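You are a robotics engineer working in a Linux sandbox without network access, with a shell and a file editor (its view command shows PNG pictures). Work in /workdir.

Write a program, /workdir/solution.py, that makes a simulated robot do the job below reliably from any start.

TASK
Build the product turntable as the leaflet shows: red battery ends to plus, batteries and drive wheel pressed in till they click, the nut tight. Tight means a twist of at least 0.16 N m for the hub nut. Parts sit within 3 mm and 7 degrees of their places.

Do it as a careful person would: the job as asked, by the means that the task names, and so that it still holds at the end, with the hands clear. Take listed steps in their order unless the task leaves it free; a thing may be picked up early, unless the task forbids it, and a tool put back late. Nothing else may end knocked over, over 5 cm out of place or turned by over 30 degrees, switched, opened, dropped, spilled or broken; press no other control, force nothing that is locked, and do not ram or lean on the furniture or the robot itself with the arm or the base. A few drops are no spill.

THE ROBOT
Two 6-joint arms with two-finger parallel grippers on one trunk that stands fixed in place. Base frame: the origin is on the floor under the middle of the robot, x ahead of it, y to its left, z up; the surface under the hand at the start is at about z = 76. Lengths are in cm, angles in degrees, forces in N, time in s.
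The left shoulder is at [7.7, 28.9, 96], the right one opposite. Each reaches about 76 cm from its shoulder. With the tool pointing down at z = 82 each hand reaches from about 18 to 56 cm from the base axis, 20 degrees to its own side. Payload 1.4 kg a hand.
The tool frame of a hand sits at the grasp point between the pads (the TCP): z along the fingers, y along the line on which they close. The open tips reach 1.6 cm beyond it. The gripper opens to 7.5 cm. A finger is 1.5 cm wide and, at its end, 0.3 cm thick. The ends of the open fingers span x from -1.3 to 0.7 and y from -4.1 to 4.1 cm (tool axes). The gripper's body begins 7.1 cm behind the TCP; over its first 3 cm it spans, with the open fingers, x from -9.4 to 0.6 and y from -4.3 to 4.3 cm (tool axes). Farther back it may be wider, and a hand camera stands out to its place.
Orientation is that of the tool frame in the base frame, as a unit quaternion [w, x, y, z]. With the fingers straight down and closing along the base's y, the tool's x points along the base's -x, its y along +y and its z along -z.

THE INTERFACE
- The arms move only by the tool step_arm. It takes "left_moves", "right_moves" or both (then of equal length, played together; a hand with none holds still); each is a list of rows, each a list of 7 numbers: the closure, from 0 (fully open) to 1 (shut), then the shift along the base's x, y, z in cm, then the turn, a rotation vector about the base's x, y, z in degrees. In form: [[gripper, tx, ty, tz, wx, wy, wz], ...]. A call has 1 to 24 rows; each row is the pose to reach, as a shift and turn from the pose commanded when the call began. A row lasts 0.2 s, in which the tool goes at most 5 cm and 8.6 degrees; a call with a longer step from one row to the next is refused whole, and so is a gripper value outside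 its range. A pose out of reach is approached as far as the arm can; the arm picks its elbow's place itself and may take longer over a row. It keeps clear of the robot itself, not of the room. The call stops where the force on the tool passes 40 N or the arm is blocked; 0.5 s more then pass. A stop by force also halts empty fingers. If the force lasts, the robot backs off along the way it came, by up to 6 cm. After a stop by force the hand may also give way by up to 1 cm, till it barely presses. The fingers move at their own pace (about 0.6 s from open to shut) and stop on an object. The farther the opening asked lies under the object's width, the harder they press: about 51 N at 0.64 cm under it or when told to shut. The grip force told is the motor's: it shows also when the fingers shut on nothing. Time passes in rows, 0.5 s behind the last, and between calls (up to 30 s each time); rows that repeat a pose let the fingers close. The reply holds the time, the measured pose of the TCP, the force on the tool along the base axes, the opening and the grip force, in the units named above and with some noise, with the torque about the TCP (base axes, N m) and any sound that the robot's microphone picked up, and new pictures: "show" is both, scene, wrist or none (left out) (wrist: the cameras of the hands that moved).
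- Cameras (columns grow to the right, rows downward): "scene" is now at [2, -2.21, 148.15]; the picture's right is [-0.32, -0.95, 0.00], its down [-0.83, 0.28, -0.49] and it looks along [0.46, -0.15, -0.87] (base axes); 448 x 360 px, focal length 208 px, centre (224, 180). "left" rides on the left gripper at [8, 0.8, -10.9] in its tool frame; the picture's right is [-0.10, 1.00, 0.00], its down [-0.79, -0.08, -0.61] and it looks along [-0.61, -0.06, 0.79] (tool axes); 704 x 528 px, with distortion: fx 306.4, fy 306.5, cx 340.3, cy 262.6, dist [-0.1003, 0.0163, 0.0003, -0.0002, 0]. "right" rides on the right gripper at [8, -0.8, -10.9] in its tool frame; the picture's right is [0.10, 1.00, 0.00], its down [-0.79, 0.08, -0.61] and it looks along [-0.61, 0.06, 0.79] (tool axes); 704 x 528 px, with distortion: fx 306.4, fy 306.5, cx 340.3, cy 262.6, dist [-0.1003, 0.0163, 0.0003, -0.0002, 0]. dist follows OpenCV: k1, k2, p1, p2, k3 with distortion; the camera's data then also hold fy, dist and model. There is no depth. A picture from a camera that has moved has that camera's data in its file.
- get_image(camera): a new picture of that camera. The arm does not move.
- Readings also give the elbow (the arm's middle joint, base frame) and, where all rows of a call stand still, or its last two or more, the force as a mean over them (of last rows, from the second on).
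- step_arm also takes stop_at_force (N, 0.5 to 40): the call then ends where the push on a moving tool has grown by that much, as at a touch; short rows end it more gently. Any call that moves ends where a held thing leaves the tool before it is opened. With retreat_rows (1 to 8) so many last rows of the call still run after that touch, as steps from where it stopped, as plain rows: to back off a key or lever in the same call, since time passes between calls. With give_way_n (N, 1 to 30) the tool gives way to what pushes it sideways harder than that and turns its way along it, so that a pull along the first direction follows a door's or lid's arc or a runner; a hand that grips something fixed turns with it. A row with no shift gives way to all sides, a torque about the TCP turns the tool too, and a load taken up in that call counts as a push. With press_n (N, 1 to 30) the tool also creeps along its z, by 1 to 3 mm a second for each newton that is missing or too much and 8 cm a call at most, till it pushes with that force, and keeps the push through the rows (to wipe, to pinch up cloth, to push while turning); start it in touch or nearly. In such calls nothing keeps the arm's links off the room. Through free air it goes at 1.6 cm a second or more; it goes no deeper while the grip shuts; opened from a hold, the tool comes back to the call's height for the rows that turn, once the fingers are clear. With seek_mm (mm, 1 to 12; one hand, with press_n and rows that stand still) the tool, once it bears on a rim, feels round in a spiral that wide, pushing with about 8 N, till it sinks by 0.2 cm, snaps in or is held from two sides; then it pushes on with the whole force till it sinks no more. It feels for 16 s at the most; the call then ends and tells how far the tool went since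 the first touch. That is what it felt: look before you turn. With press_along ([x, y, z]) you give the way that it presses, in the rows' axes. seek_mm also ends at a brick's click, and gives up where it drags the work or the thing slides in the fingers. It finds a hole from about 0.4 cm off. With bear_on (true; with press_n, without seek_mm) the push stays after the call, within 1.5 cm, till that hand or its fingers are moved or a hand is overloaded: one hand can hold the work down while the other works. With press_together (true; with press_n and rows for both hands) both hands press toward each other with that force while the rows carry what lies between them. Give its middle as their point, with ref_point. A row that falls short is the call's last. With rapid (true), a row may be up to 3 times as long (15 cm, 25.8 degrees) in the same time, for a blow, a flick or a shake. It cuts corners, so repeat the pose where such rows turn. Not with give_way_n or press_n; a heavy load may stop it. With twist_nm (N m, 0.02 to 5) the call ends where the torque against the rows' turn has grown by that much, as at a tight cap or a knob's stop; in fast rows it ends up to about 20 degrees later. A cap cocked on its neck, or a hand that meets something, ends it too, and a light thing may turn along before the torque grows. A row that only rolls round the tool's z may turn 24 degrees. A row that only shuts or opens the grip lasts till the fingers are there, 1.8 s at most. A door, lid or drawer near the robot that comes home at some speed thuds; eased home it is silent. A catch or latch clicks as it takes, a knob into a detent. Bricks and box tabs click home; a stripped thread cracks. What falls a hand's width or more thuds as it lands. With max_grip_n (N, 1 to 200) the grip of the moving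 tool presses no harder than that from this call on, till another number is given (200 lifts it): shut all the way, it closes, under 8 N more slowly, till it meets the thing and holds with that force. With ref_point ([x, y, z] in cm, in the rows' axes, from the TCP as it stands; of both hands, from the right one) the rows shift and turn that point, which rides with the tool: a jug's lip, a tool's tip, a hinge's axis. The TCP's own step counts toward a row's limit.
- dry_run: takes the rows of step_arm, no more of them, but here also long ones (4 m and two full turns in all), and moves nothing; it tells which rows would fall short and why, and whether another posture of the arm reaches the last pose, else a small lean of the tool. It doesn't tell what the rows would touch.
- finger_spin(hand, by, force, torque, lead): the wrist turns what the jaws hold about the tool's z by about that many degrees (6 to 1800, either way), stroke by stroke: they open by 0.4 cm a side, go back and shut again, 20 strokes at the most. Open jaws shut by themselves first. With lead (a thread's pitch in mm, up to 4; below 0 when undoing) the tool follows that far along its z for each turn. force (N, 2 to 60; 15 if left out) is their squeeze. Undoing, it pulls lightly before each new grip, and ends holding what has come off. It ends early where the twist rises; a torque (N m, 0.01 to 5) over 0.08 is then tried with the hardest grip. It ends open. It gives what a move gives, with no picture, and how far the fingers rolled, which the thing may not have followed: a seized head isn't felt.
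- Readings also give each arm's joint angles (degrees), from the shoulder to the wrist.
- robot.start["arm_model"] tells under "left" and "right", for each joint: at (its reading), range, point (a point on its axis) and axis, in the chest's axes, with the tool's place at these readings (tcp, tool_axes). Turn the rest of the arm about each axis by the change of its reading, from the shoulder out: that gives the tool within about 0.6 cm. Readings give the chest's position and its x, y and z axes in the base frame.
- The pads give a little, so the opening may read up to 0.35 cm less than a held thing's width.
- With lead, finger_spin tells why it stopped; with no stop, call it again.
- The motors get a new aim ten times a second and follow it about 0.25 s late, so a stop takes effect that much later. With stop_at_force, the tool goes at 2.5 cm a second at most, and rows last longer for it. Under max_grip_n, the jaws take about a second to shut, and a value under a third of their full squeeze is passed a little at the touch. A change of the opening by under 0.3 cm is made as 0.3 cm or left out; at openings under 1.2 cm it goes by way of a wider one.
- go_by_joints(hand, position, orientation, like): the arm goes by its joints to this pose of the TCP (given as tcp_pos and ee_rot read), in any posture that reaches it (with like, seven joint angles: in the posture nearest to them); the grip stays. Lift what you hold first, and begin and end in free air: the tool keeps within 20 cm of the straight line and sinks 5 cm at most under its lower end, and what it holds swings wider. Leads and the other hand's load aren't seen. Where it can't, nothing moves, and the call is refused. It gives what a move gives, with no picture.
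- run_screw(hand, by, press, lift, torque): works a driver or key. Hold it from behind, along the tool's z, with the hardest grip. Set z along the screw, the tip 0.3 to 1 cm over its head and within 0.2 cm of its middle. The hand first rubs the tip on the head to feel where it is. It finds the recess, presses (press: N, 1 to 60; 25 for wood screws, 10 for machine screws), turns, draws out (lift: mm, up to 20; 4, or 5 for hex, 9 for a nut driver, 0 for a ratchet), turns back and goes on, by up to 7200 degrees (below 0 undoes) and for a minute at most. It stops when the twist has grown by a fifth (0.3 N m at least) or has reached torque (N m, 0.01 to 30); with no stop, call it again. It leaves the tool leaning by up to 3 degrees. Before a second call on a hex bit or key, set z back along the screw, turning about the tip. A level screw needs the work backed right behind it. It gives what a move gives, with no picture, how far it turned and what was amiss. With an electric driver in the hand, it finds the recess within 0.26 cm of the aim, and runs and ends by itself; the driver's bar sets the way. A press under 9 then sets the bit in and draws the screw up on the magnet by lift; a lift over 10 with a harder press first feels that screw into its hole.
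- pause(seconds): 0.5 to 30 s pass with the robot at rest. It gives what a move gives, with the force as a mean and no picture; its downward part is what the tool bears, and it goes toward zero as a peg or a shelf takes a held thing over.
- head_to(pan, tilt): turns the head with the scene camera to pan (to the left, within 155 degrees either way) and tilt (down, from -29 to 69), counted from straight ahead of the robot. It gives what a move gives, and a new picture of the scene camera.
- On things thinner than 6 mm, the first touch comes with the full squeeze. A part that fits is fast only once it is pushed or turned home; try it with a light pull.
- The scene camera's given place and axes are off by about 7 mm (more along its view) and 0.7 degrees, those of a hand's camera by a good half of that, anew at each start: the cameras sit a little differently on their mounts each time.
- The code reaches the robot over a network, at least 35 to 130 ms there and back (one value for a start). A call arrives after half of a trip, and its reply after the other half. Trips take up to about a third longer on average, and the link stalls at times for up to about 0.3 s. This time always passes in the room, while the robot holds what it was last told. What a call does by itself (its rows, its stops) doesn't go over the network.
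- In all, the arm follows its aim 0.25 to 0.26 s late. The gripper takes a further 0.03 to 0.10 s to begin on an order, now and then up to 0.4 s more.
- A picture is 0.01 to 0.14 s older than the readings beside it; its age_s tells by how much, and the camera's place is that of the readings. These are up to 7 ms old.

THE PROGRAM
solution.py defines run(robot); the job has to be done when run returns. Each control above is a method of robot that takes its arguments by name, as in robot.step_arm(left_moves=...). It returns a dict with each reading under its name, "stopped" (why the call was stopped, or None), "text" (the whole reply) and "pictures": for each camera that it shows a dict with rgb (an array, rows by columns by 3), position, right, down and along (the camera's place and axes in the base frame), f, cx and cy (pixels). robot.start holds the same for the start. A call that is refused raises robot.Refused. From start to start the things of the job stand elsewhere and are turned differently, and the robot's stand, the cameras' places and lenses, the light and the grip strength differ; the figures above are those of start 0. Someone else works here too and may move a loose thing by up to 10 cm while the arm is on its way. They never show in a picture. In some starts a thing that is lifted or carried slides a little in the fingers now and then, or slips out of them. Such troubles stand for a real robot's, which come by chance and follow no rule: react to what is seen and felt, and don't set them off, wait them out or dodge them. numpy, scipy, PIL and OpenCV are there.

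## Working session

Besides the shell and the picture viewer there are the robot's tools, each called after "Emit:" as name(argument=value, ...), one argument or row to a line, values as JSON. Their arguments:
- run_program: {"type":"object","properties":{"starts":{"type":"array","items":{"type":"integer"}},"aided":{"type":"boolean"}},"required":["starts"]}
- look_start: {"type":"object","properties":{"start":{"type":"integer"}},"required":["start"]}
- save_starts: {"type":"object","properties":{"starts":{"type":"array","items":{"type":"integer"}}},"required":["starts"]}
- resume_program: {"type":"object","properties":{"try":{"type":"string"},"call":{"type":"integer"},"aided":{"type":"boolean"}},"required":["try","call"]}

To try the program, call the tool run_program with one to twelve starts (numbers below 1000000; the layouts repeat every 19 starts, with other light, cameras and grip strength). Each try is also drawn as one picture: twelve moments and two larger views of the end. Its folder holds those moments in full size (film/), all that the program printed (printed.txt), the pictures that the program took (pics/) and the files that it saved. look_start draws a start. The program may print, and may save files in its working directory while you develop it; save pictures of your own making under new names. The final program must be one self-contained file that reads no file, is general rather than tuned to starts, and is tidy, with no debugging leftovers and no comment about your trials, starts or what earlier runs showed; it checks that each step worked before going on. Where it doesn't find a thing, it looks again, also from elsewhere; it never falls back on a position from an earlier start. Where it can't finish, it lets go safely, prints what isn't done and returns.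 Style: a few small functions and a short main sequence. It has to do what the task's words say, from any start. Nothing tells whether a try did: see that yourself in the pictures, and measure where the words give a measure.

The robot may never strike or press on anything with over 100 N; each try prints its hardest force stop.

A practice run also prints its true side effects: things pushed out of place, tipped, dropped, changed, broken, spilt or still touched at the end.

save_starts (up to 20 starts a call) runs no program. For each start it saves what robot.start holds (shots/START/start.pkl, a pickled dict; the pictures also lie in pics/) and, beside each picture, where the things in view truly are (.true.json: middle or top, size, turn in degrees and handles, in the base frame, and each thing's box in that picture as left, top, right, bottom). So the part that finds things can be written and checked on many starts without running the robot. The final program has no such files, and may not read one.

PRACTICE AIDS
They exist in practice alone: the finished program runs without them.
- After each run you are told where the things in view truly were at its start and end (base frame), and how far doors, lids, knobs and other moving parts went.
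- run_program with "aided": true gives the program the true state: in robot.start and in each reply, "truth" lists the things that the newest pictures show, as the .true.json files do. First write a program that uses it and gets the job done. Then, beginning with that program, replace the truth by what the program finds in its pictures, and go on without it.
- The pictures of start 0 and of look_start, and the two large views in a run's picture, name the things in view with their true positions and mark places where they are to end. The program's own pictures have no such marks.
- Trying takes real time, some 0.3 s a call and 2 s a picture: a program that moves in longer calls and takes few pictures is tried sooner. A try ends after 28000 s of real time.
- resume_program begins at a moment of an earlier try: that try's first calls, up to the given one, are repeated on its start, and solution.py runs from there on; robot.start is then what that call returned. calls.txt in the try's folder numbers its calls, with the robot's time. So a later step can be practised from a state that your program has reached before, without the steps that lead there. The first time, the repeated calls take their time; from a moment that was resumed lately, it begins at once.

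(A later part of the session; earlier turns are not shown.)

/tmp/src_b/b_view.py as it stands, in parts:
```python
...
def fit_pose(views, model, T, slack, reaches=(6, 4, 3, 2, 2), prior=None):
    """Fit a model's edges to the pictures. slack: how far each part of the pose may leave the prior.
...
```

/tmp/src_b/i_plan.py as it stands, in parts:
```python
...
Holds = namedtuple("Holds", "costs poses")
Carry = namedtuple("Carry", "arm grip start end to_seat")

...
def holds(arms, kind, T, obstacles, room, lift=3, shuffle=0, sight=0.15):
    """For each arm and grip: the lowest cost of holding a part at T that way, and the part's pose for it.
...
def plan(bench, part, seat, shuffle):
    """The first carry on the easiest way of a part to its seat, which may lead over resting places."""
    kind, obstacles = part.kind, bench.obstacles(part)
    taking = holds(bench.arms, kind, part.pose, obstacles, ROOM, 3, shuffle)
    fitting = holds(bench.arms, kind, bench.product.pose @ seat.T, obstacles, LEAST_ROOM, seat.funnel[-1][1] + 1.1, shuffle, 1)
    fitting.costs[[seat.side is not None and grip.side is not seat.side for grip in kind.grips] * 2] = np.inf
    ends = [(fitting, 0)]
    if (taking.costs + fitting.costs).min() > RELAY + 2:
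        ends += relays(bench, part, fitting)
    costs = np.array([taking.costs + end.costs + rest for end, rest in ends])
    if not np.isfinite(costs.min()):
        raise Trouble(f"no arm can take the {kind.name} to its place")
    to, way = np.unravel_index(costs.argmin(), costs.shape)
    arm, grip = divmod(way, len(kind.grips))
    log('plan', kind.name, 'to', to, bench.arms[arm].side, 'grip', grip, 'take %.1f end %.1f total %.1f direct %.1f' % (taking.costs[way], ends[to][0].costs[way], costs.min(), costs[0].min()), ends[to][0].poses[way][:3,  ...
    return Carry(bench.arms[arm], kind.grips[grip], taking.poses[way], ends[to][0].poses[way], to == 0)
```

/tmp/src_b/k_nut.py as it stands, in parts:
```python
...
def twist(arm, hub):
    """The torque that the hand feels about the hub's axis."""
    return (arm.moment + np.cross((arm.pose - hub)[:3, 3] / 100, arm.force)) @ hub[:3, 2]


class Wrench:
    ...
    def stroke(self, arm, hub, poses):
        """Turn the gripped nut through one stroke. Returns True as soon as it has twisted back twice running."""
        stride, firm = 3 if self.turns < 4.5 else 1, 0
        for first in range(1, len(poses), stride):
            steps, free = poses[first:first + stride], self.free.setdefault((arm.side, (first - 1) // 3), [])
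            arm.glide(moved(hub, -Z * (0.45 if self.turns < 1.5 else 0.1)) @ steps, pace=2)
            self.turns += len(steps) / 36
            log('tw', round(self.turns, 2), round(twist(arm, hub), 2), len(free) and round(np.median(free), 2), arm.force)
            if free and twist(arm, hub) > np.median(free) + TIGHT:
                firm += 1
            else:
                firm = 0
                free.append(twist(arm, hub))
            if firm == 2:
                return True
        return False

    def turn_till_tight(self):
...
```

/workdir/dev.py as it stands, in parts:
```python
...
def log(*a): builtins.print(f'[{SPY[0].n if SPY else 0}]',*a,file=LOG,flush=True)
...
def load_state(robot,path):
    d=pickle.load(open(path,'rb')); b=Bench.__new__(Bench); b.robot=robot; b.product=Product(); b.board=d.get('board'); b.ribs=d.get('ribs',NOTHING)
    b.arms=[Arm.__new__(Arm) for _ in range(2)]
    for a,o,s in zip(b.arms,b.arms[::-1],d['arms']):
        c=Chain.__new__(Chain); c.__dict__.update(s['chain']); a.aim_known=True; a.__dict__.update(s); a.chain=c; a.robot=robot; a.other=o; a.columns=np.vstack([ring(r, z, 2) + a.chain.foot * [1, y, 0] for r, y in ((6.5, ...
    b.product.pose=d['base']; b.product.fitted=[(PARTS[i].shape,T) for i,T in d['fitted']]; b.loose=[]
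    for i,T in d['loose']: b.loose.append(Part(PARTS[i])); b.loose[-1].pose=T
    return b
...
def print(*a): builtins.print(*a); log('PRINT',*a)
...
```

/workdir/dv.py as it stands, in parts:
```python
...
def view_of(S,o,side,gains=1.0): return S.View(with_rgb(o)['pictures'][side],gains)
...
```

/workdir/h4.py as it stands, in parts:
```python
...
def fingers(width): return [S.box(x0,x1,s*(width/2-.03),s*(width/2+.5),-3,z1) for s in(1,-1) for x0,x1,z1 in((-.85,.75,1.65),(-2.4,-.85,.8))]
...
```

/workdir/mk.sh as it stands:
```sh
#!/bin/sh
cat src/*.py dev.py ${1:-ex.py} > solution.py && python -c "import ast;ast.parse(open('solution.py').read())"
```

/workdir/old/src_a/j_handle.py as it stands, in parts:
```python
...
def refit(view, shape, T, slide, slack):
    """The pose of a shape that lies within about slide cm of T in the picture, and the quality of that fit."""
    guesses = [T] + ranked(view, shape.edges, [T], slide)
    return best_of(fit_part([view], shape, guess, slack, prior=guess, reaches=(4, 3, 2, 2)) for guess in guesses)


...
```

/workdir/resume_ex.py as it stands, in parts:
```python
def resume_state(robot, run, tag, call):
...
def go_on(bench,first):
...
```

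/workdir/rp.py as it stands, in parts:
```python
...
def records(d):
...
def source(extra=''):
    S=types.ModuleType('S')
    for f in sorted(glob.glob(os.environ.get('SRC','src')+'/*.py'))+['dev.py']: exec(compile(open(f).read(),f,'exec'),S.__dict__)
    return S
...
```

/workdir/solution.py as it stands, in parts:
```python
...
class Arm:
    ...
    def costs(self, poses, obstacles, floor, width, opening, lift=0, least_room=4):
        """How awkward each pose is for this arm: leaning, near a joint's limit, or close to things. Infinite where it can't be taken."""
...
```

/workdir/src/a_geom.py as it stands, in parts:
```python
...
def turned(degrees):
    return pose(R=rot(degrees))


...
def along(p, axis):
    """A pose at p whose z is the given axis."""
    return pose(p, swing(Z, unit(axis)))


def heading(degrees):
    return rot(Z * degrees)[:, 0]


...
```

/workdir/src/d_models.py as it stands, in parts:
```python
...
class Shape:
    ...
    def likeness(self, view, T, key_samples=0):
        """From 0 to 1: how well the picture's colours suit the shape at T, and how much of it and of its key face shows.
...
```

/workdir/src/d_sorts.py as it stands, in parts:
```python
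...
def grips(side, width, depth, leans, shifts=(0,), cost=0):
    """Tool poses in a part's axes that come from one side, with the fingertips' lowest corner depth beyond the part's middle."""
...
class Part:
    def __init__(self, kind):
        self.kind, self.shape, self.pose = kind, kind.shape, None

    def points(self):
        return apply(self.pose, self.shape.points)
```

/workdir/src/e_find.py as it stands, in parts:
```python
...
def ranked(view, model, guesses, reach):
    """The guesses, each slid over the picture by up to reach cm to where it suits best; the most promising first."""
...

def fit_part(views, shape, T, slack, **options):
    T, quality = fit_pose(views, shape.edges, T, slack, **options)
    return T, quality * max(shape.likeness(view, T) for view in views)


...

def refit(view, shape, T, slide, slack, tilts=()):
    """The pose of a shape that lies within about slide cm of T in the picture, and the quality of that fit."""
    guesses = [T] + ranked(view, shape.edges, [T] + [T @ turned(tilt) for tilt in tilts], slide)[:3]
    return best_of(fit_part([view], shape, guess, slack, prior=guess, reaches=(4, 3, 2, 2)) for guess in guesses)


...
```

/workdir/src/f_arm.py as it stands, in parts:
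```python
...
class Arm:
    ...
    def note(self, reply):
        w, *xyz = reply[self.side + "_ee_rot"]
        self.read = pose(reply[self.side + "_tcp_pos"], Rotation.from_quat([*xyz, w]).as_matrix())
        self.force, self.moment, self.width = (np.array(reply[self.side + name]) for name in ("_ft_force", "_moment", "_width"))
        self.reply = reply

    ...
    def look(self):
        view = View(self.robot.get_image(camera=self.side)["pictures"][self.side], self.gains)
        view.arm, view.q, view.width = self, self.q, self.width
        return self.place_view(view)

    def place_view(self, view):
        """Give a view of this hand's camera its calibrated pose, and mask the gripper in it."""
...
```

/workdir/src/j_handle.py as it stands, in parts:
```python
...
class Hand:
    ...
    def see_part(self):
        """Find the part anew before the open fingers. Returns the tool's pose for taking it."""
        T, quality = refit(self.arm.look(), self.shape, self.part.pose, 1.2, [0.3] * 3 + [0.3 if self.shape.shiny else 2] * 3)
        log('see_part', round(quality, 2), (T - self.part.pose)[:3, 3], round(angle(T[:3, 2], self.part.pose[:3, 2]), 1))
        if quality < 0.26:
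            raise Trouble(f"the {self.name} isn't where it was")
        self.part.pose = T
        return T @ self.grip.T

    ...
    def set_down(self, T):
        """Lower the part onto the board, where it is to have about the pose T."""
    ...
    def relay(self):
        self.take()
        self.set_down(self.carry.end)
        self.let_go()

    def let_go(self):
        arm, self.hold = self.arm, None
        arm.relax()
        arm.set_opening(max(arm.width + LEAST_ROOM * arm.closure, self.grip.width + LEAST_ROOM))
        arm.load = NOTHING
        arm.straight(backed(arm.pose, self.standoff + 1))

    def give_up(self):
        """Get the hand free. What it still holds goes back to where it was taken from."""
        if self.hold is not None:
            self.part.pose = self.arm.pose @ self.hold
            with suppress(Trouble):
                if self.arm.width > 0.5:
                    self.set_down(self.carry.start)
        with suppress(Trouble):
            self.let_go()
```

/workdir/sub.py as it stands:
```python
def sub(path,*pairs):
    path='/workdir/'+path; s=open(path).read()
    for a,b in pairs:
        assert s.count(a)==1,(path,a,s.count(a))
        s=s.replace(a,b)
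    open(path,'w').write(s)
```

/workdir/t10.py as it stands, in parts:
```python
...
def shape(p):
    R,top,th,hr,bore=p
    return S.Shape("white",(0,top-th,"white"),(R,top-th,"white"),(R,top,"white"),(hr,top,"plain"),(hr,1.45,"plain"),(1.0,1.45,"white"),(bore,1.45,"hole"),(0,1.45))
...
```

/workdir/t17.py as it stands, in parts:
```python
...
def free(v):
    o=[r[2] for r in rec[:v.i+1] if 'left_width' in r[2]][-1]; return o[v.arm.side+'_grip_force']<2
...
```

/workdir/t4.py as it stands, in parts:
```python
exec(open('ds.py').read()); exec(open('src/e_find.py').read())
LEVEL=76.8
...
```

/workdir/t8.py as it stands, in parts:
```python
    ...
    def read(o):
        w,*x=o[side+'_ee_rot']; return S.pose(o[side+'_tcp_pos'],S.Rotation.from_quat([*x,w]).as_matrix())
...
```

```bash
cd /workdir && grep -n "tilts\|refit(" src/*.py | cut -c1-200; cp -r src old/src_046; python3 - <<'E'
from sub import sub
sub('src/e_find.py',
('''def fit_part(views, shape, T, slack, **options):
    T, quality = fit_pose(views, shape.edges, T, slack, **options)
    return T, quality * max(shape.likeness(view, T) for view in views)''',
'''def fit_part(views, shape, T, slack, trust=0, **options):
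    """Fit a shape by its edges and judge it by its colours as well, which count for no less than trust."""
    T, quality = fit_pose(views, shape.edges, T, slack, **options)
    return T, quality * max(trust, *(shape.likeness(view, T) for view in views))'''),
('''def refit(view, shape, T, slide, slack, tilts=()):''','''def refit(view, shape, T, slide, slack, trust=0):'''),
('''[T] + ranked(view, shape.edges, [T] + [T @ turned(tilt) for tilt in tilts], slide)[:3]''','''[T] + ranked(view, shape.edges, [T], slide)'''),
('''fit_part([view], shape, guess, slack, prior=guess,''','''fit_part([view], shape, guess, slack, trust, prior=guess,'''))
sub('src/j_handle.py',
('''        """Find the part anew before the open fingers. Returns the tool's pose for taking it."""
        T, quality = refit(self.arm.look(), self.shape, self.part.pose, 1.2, [0.3] * 3 + [0.3 if self.shape.shiny else 2] * 3)''',
'''        """Find the part anew before the open fingers; glare may hide the colours of a shiny one. Returns the tool's pose for taking it."""
        tilt, trust = (0.3, 0.6) if self.shape.shiny else (2, 0)
        T, quality = refit(self.arm.look(), self.shape, self.part.pose, 1.2, [0.3] * 3 + [tilt] * 3, trust)'''))
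E
cat > t62.py <<'E'
from dv import *
import re
S=source(); Z=S.Z; S.log=lambda *a:None
rng=np.random.default_rng(1); res={'motor':([],[]),'hub nut':([],[])}
for d in sorted(glob.glob('runs/046_*')):
    L=open(d+'/log.txt').read().split('\n'); todo={}; cur=None
    for l in L:
        m=re.match(r'\[(\d+)\] inspect (motor|hub nut|\w+)',l)
        if m: name=m[2]
        m=re.match(r'\[(\d+)\] fused \[([^\]]*)\] \[([^\]]*)\]',l)
        if m: cur=(name,np.array(m[2].split(),float),np.array(m[3].split(),float))
        m=re.match(r'\[(\d+)\] see_part',l)
        if m and cur[0] in res: todo[int(m[1])]=cur
    rec=records(d); b=S.load_state(None,d+'/state_0.pkl')
    for i,(k,a,o) in enumerate(rec):
        if 'left_tcp_pos' in o: last=o
        if i in list(todo)[:6]:
            for arm in b.arms: arm.note(last)
            arm=b.arms[a['camera']=='right']; v=view_of(S,o,arm.side,arm.gains)
            v.q,v.width,v.arm=arm.q,arm.width,arm; arm.place_view(v)
            name,p,ax=todo[i]; sh=S.MOTOR if name=='motor' else S.NUT
            res[name][0].append(S.refit(v,sh,S.along(p,ax),1.2,[.3]*6,0.6)[1])
            for t in rng.uniform(0,360,3): res[name][1].append(S.refit(v,sh,S.along(p+S.heading(t)*4.5,ax),1.2,[.3]*6,0.6)[1])
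for n,(a,b) in res.items(): print(n,'there',np.sort(a).round(2)[:15],'absent',np.sort(b).round(2)[::-1][:15],len(b))
E
./mk.sh; python3 t62.py
```

```text
src/e_find.py:90:def refit(view, shape, T, slide, slack, tilts=()):
src/e_find.py:92:    guesses = [T] + ranked(view, shape.edges, [T] + [T @ turned(tilt) for tilt in tilts], slide)[:3]
src/e_find.py:100:    readings = [[Sighting(*refit(view, shape, lead.T @ turned(X * flip), 1.2, slack), view) for view in views] for lead in seen for flip in (0, 180)]
src/h_bench.py:167:        seen, quality = refit(view, shape.among(solids_at(inv(T), self.product.solids)), self.product.pose @ T, 0.4, [0.15, 0.15, 0.15, 2, 2, 2])
src/j_handle.py:61:        T, quality = refit(self.arm.look(), self.shape, self.part.pose, 1.2, [0.3] * 3 + [0.3 if self.shape.shiny else 2] * 3)
motor there [0.37 0.39 0.39 0.41 0.41 0.42 0.44 0.46 0.48 0.52 0.52 0.53 0.53 0.54 0.54] absent [0.38 0.23 0.21 0.2  0.19 0.18 0.18 0.18 0.18 0.17 0.17 0.17 0.17 0.16 0.16] 114
hub nut there [0.52 0.56 0.57 0.58 0.66 0.67 0.69 0.71 0.72 0.72 0.73 0.74 0.75 0.75 0.78] absent [0.32 0.23 0.23 0.22 0.21 0.2  0.2  0.18 0.17 0.17 0.15 0.15 0.14 0.14 0.14] 60
```

```bash
cd /workdir && python3 - <<'E'
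from sub import sub
sub('src/d_sorts.py',
('''        self.kind, self.shape, self.pose = kind, kind.shape, None
''','''        self.kind, self.shape, self.pose = kind, kind.shape, None
        self.failures = np.zeros(2 * len(kind.grips))  # for each arm and grip
'''))
sub('src/i_plan.py',
('''"arm grip start end to_seat")''','''"arm grip way start end to_seat")'''),
('''    fitting = holds(bench.arms, kind, bench.product.pose''','''    taking.costs[:] += part.failures ** 2
    fitting = holds(bench.arms, kind, bench.product.pose'''),
('''kind.grips[grip], taking.poses[way]''','''kind.grips[grip], way, taking.poses[way]'''))
sub('src/j_handle.py',
('''        self.set_down(self.carry.end)
        self.let_go()
''','''        self.set_down(self.carry.end)
        self.let_go()
        self.part.failures[:] = 0
'''),
('''        """Get the hand free. What it still holds goes back to where it was taken from."""
''','''        """Get the hand free. What it still holds goes back to where it was taken from."""
        self.part.failures[self.carry.way] += 1
'''))
E
./mk.sh; python3 -c "import ast;ast.parse(open('/workdir/solution.py').read())"; cat resume_ex.py
```

```text
def resume_state(robot, run, tag, call):
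    import re
    d='/workdir/runs/'+run; b=load_state(robot,f'{d}/state_{tag}.pkl')
    first=int(re.findall(rf'STATE {tag} call (\d+)',open(d+'/log.txt').read())[0]); rec=[]
    with open(d+'/calls.pkl','rb') as f:
        while len(rec)<=call:
            r=pickle.load(f)
            if 'refused' not in r[2]: rec.append(r)
    for k,a,o in rec[first+1:call+1]:
        for arm in b.arms:
            if arm.side+'_tcp_pos' in o: arm.note(o)
            if arm.side+'_moves' in a:
                row=a[arm.side+'_moves'][-1]; T=arm.chain.forward(arm.aim)
                arm.aim=arm.chain.inverse(pose(T[:3,3]+row[1:4],rot(row[4:])@T[:3,:3])); arm.closure=row[0]
            if o.get('stopped'): arm.aim=arm.q
    return b
def go_on(bench,first):
    try:
        for seat in SEATS[first:]:
            fit_next(bench,seat)
            if seat.kind is NUTS: tighten(bench,seat)
        print('The turntable is built.')
    except Trouble as t: print('Stopped:',t)
    for arm in bench.arms: free_hand(arm)
```

```bash
cd /workdir && sed -n 128,136p runs/046_start136/calls.txt | cut -c1-150; cp resume_ex.py ex.py; cat >> ex.py <<'E'
def _run(robot):
    b=resume_state(robot,'046_start136',2,132); go_on(b,2)
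E
./mk.sh
```

```text
128 251.7 s step_arm
129 252.8 s step_arm
130 254.2 s step_arm
131 256.4 s step_arm
132 261.9 s step_arm
133 263.0 s step_arm
134 267.9 s step_arm
135 268.0 s get_image
136 273.8 s step_arm
```

Emit:
resume_program(
  try="046_start136",
  call=132,
  aided=true,
)

```text
start 136: the program ran to its end; ended at 1154 s after 563 calls; force stops 0; side effects: none; picture: runs/047_start136/film.png
truly, at the start (base frame, cm): turntable base middle [41.8, -16.1, 80.7], turned -169.0 degrees; roller middle [59.0, -13.9, 77.8], turned -65.0 degrees; roller middle [50.7, 9.1, 77.7], turned 172.0 degrees; roller middle [42.3, -6.7, 77.8], turned -2.0 degrees; motor middle [29.7, -2.0, 77.2], turned 86.0 degrees; platter middle [43.1, -41.1, 78.2], turned -112.0 degrees; plinth middle [61.8, -27.4, 78.9], turned 143.0 degrees; battery middle [59.9, -6.0, 77.5], turned 150.0 degrees; battery middle [38.9, 13.1, 77.5], turned -168.0 degrees; drive wheel middle [46.0, 11.3, 77.3], turned -90.0 degrees; hub nut middle [58.2, 11.4, 77.5], turned 1.0 degrees; birch work board middle [47.5, -14.0, 76.4], turned -90.0 degrees; ribbed parts board middle [46.5, 3.2, 77.2], turned -90.0 degrees; demonstration ear block middle [61.5, 38.4, 78.1], turned -90.0 degrees
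truly, at the end (base frame, cm): turntable base middle [41.8, -16.0, 80.7], turned -170.0 degrees; motor middle [35.9, -17.1, 79.2], turned 83.0 degrees; platter middle [41.8, -16.1, 81.7], turned 159.0 degrees; plinth middle [41.8, -16.2, 83.8], turned 13.0 degrees; hub nut middle [41.8, -16.0, 84.1], turned -40.0 degrees; demonstration ear block middle [61.5, 38.4, 78.1], turned -90.0 degrees
truly, parts that move: right mouse button slides from 0 (shut) to 1 (open) mm: -0 at the start, -0 to -0 on the way, -0 at the end; mouse wheel turns from 0 (shut) to 360 (open) degrees: -0 at the start, -0 to -0 on the way, -0 at the end; left mouse button slides from 0 (shut) to 1 (open) mm: -0 at the start, -0 to -0 on the way, -0 at the end
The turntable is built.
```

```bash
cd /workdir && : > ex.py; ./mk.sh; for d in runs/039_* runs/046_* runs/047_*; do echo -n "${d:5} "; grep " tw " $d/log.txt | tail -6 | awk '{printf "%s:%s/%s ", $3,$4,$5}'; grep "turns " $d/log.txt | tail -2 | sed -e 's/.*turns//; s/\[[^]]*\]//g; s/[][()]//g; s/ , / /g' | tr '\n' ' '; echo; done 2>&1 | cut -c1-230; grep "turns " runs/046_start125/log.txt | tail -3
```

```text
039_start114 5.92:0.1/0.08 5.94:0.12/0.08 5.97:0.24/0.09 6.0:0.3/0.09 6.03:0.32/0.07 6.06:0.44/0.07  6.00 2.76 59.0, 0, -91.0, 0  6.06 2.79 45.0, 0, -97.0, 0 
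039_start115 5.83:0.05/0.06 5.86:0.04/0.07 5.89:0.1/0.07 5.92:0.1/0.07 5.94:0.25/0.07 5.97:0.34/0.07  5.50 2.81 -103.0, 0, 77.0, 0  5.97 2.81 89.0, 0, 75.0, 0 
039_start116 5.94:0.24/0.09 5.97:0.23/0.09 6.0:0.26/0.09 6.03:0.18/0.08 6.06:0.37/0.08 6.08:0.43/0.08  6.00 2.82 -156.0, 0, -101.0, 0  6.08 2.75 176.0, 0, -103.0, 0 
039_start117 5.92:0.07/0.07 5.94:0.13/0.07 5.97:0.23/0.08 6.0:0.28/0.08 6.03:0.42/0.04 6.06:0.26/0.04  6.00 2.81 98.0, 0, -169.0, 0  6.06 2.83 81.0, 0, -179.0, 0 
039_start118 5.94:0.09/0.12 5.97:0.21/0.12 6.0:0.33/0.12 6.03:0.25/0.11 6.06:0.37/0.11 6.08:0.56/0.11  6.00 2.78 91.0, 0, -90.0, 0  6.08 2.78 76.0, 0, -94.0, 0 
039_start119 5.86:0.07/0.06 5.89:0.09/0.07 5.92:0.15/0.07 5.94:0.18/0.09 5.97:0.3/0.09 6.0:0.45/0.09  5.50 2.81 69.0, 0, -90.0, 0  6.00 2.81 -107.0, 0, -93.0, 0 
039_start120 5.92:0.09/0.07 5.94:0.07/0.07 5.97:0.21/0.07 6.0:0.29/0.07 6.03:0.4/0.05 6.06:0.43/0.05  6.00 2.79 -53.0, 0, -85.0, 0  6.06 2.84 -66.0, 0, -90.0, 0 
039_start121 5.83:0.11/0.09 5.86:0.07/0.08 5.89:0.07/0.08 5.92:0.16/0.08 5.94:0.3/0.09 5.97:0.37/0.09  5.50 2.79 69.0, 0, -91.0, 0  5.97 2.79 -98.0, 0, -91.0, 0 
039_start122 5.86:0.07/0.1 5.89:0.09/0.1 5.92:0.12/0.1 5.94:0.17/0.09 5.97:0.31/0.09 6.0:0.38/0.09  5.50 2.78 -122.0, 0, -94.0, 0  6.00 2.78 62.0, 0, -94.0, 0 
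039_start123 5.94:0.08/0.1 5.97:0.2/0.09 6.0:0.23/0.1 6.03:0.26/0.08 6.06:0.37/0.09 6.08:0.41/0.09  6.00 2.78 -125.0, 0, -175.0, 0  6.08 2.78 -150.0, 0, 179.0, 0 
039_start124 5.97:0.11/0.09 6.0:0.08/0.11 6.03:0.16/0.11 6.06:0.23/0.11 6.08:0.32/0.1 6.11:0.4/0.1  5.81 2.81 56.0, 0, -86.0, 0  6.11 2.77 -48.0, 0, -88.0, 0 
039_start132 5.86:0.12/0.08 5.89:0.09/0.09 5.92:0.09/0.09 5.94:0.19/0.09 5.97:0.3/0.09 6.0:0.36/0.09  5.50 2.78 24.0, 0, -90.0, 0  6.00 2.81 -154.0, 0, -91.0, 0 
046_start125 5.92:0.17/0.09 5.94:0.11/0.08 5.97:0.23/0.08 6.0:0.35/0.08 6.03:0.32/0.07 6.06:0.49/0.07  6.00 2.81 -9.0, 0, -92.0, 0  6.06 2.81 -26.0, 0, -101.0, 0 
046_start126 5.92:0.06/0.08 5.94:0.18/0.07 5.97:0.25/0.07 6.0:0.3/0.07 6.03:0.36/0.08 6.06:0.49/0.08  6.00 2.79 34.0, 0, -93.0, 0  6.06 2.82 19.0, 0, -107.0, 0 
046_start127 5.92:0.1/0.09 5.94:0.06/0.09 5.97:0.14/0.09 6.0:0.25/0.09 6.03:0.33/0.06 6.06:0.4/0.06  6.00 2.81 -120.0, 0, -90.0, 0  6.06 2.81 -137.0, 0, -93.0, 0 
046_start128 5.92:0.05/0.08 5.94:0.14/0.08 5.97:0.19/0.08 6.0:0.32/0.08 6.03:0.44/0.06 6.06:0.51/0.06  6.00 2.81 96.0, 0, -91.0, 0  6.06 2.81 79.0, 0, -101.0, 0 
046_start129 5.86:0.05/0.08 5.89:0.08/0.08 5.92:0.08/0.08 5.94:0.2/0.07 5.97:0.3/0.08 6.0:0.51/0.08  5.50 2.79 -147.0, 0, -90.0, 0  6.00 2.82 36.0, 0, -91.0, 0 
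046_start130 5.92:0.12/0.09 5.94:0.09/0.07 5.97:0.08/0.07 6.0:0.21/0.07 6.03:0.25/0.06 6.06:0.36/0.06  6.00 2.82 132.0, 0, -91.0, 0  6.06 2.82 114.0, 0, -91.0, 0 
046_start131 5.89:0.12/0.09 5.92:0.11/0.09 5.94:0.15/0.09 5.97:0.26/0.1 6.0:0.34/0.1 6.03:0.43/0.1  5.78 2.89 -136.0, 0, -90.0, 0  6.03 2.81 133.0, 0, -95.0, 0 
046_start134 5.86:0.07/0.07 5.89:0.08/0.07 5.92:0.12/0.07 5.94:0.21/0.07 5.97:0.34/0.07 6.0:0.48/0.07  5.50 2.81 147.0, 0, 76.0, 0  6.00 2.81 -29.0, 0, 74.0, 0 
046_start136 
046_start137 5.97:0.11/0.11 6.0:0.14/0.11 6.03:0.11/0.11 6.06:0.21/0.11 6.08:0.32/0.12 6.11:0.38/0.12  5.81 2.81 -55.0, 0, -91.0, 0  6.11 2.79 -161.0, 0, -91.0, 0 
046_start138 5.92:0.05/0.07 5.94:0.04/0.08 5.97:0.16/0.08 6.0:0.24/0.08 6.03:0.34/0.08 6.06:0.36/0.08  6.00 2.81 106.0, 0, -91.0, 0  6.06 2.81 90.0, 0, -91.0, 0 
046_start143 6.03:0.16/0.11 6.06:0.2/0.11 6.08:0.22/0.11 6.11:0.36/0.11 6.14:0.52/0.11 6.17:0.4/0.11  6.11 2.81 130.0, 0, -86.0, 0  6.17 2.81 114.0, 0, -96.0, 0 
047_start136 5.92:0.09/0.07 5.94:0.07/0.07 5.97:0.16/0.07 6.0:0.17/0.07 6.03:0.27/0.06 6.06:0.32/0.06  6.00 2.79 -24.0, 0, -169.0, 0  6.06 2.79 -40.0, 0, -170.0, 0 
[669] turns 5.50 2.77 [([35.3, 2.3, 84.1], 169.0, 0), ([35.3, 2.3, 80.7], -92.0, 0)]
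[696] turns 6.00 2.81 [([35.3, 2.3, 84.1], -9.0, 0), ([35.3, 2.3, 80.7], -92.0, 0)]
[705] turns 6.06 2.81 [([35.4, 2.2, 84.1], -26.0, 0), ([35.4, 2.2, 80.7], -101.0, 0)]
```

```bash
cd /workdir && python3 - <<'E'
from sub import sub
sub('src/k_nut.py',
('''            if firm == 2:
                return True
''','''            if firm == 2:
                print(f"The hub nut twists back with {twist(arm, hub) - np.median(free):.2f} N m more than it did running free, after {self.turns:.1f} turns.")
                return True
'''))
E
./mk.sh; df -h /workdir | tail -1; du -sh runs
```

```text
/dev/vda        252G  8.4G   73G  11% /
6.6G	runs
```

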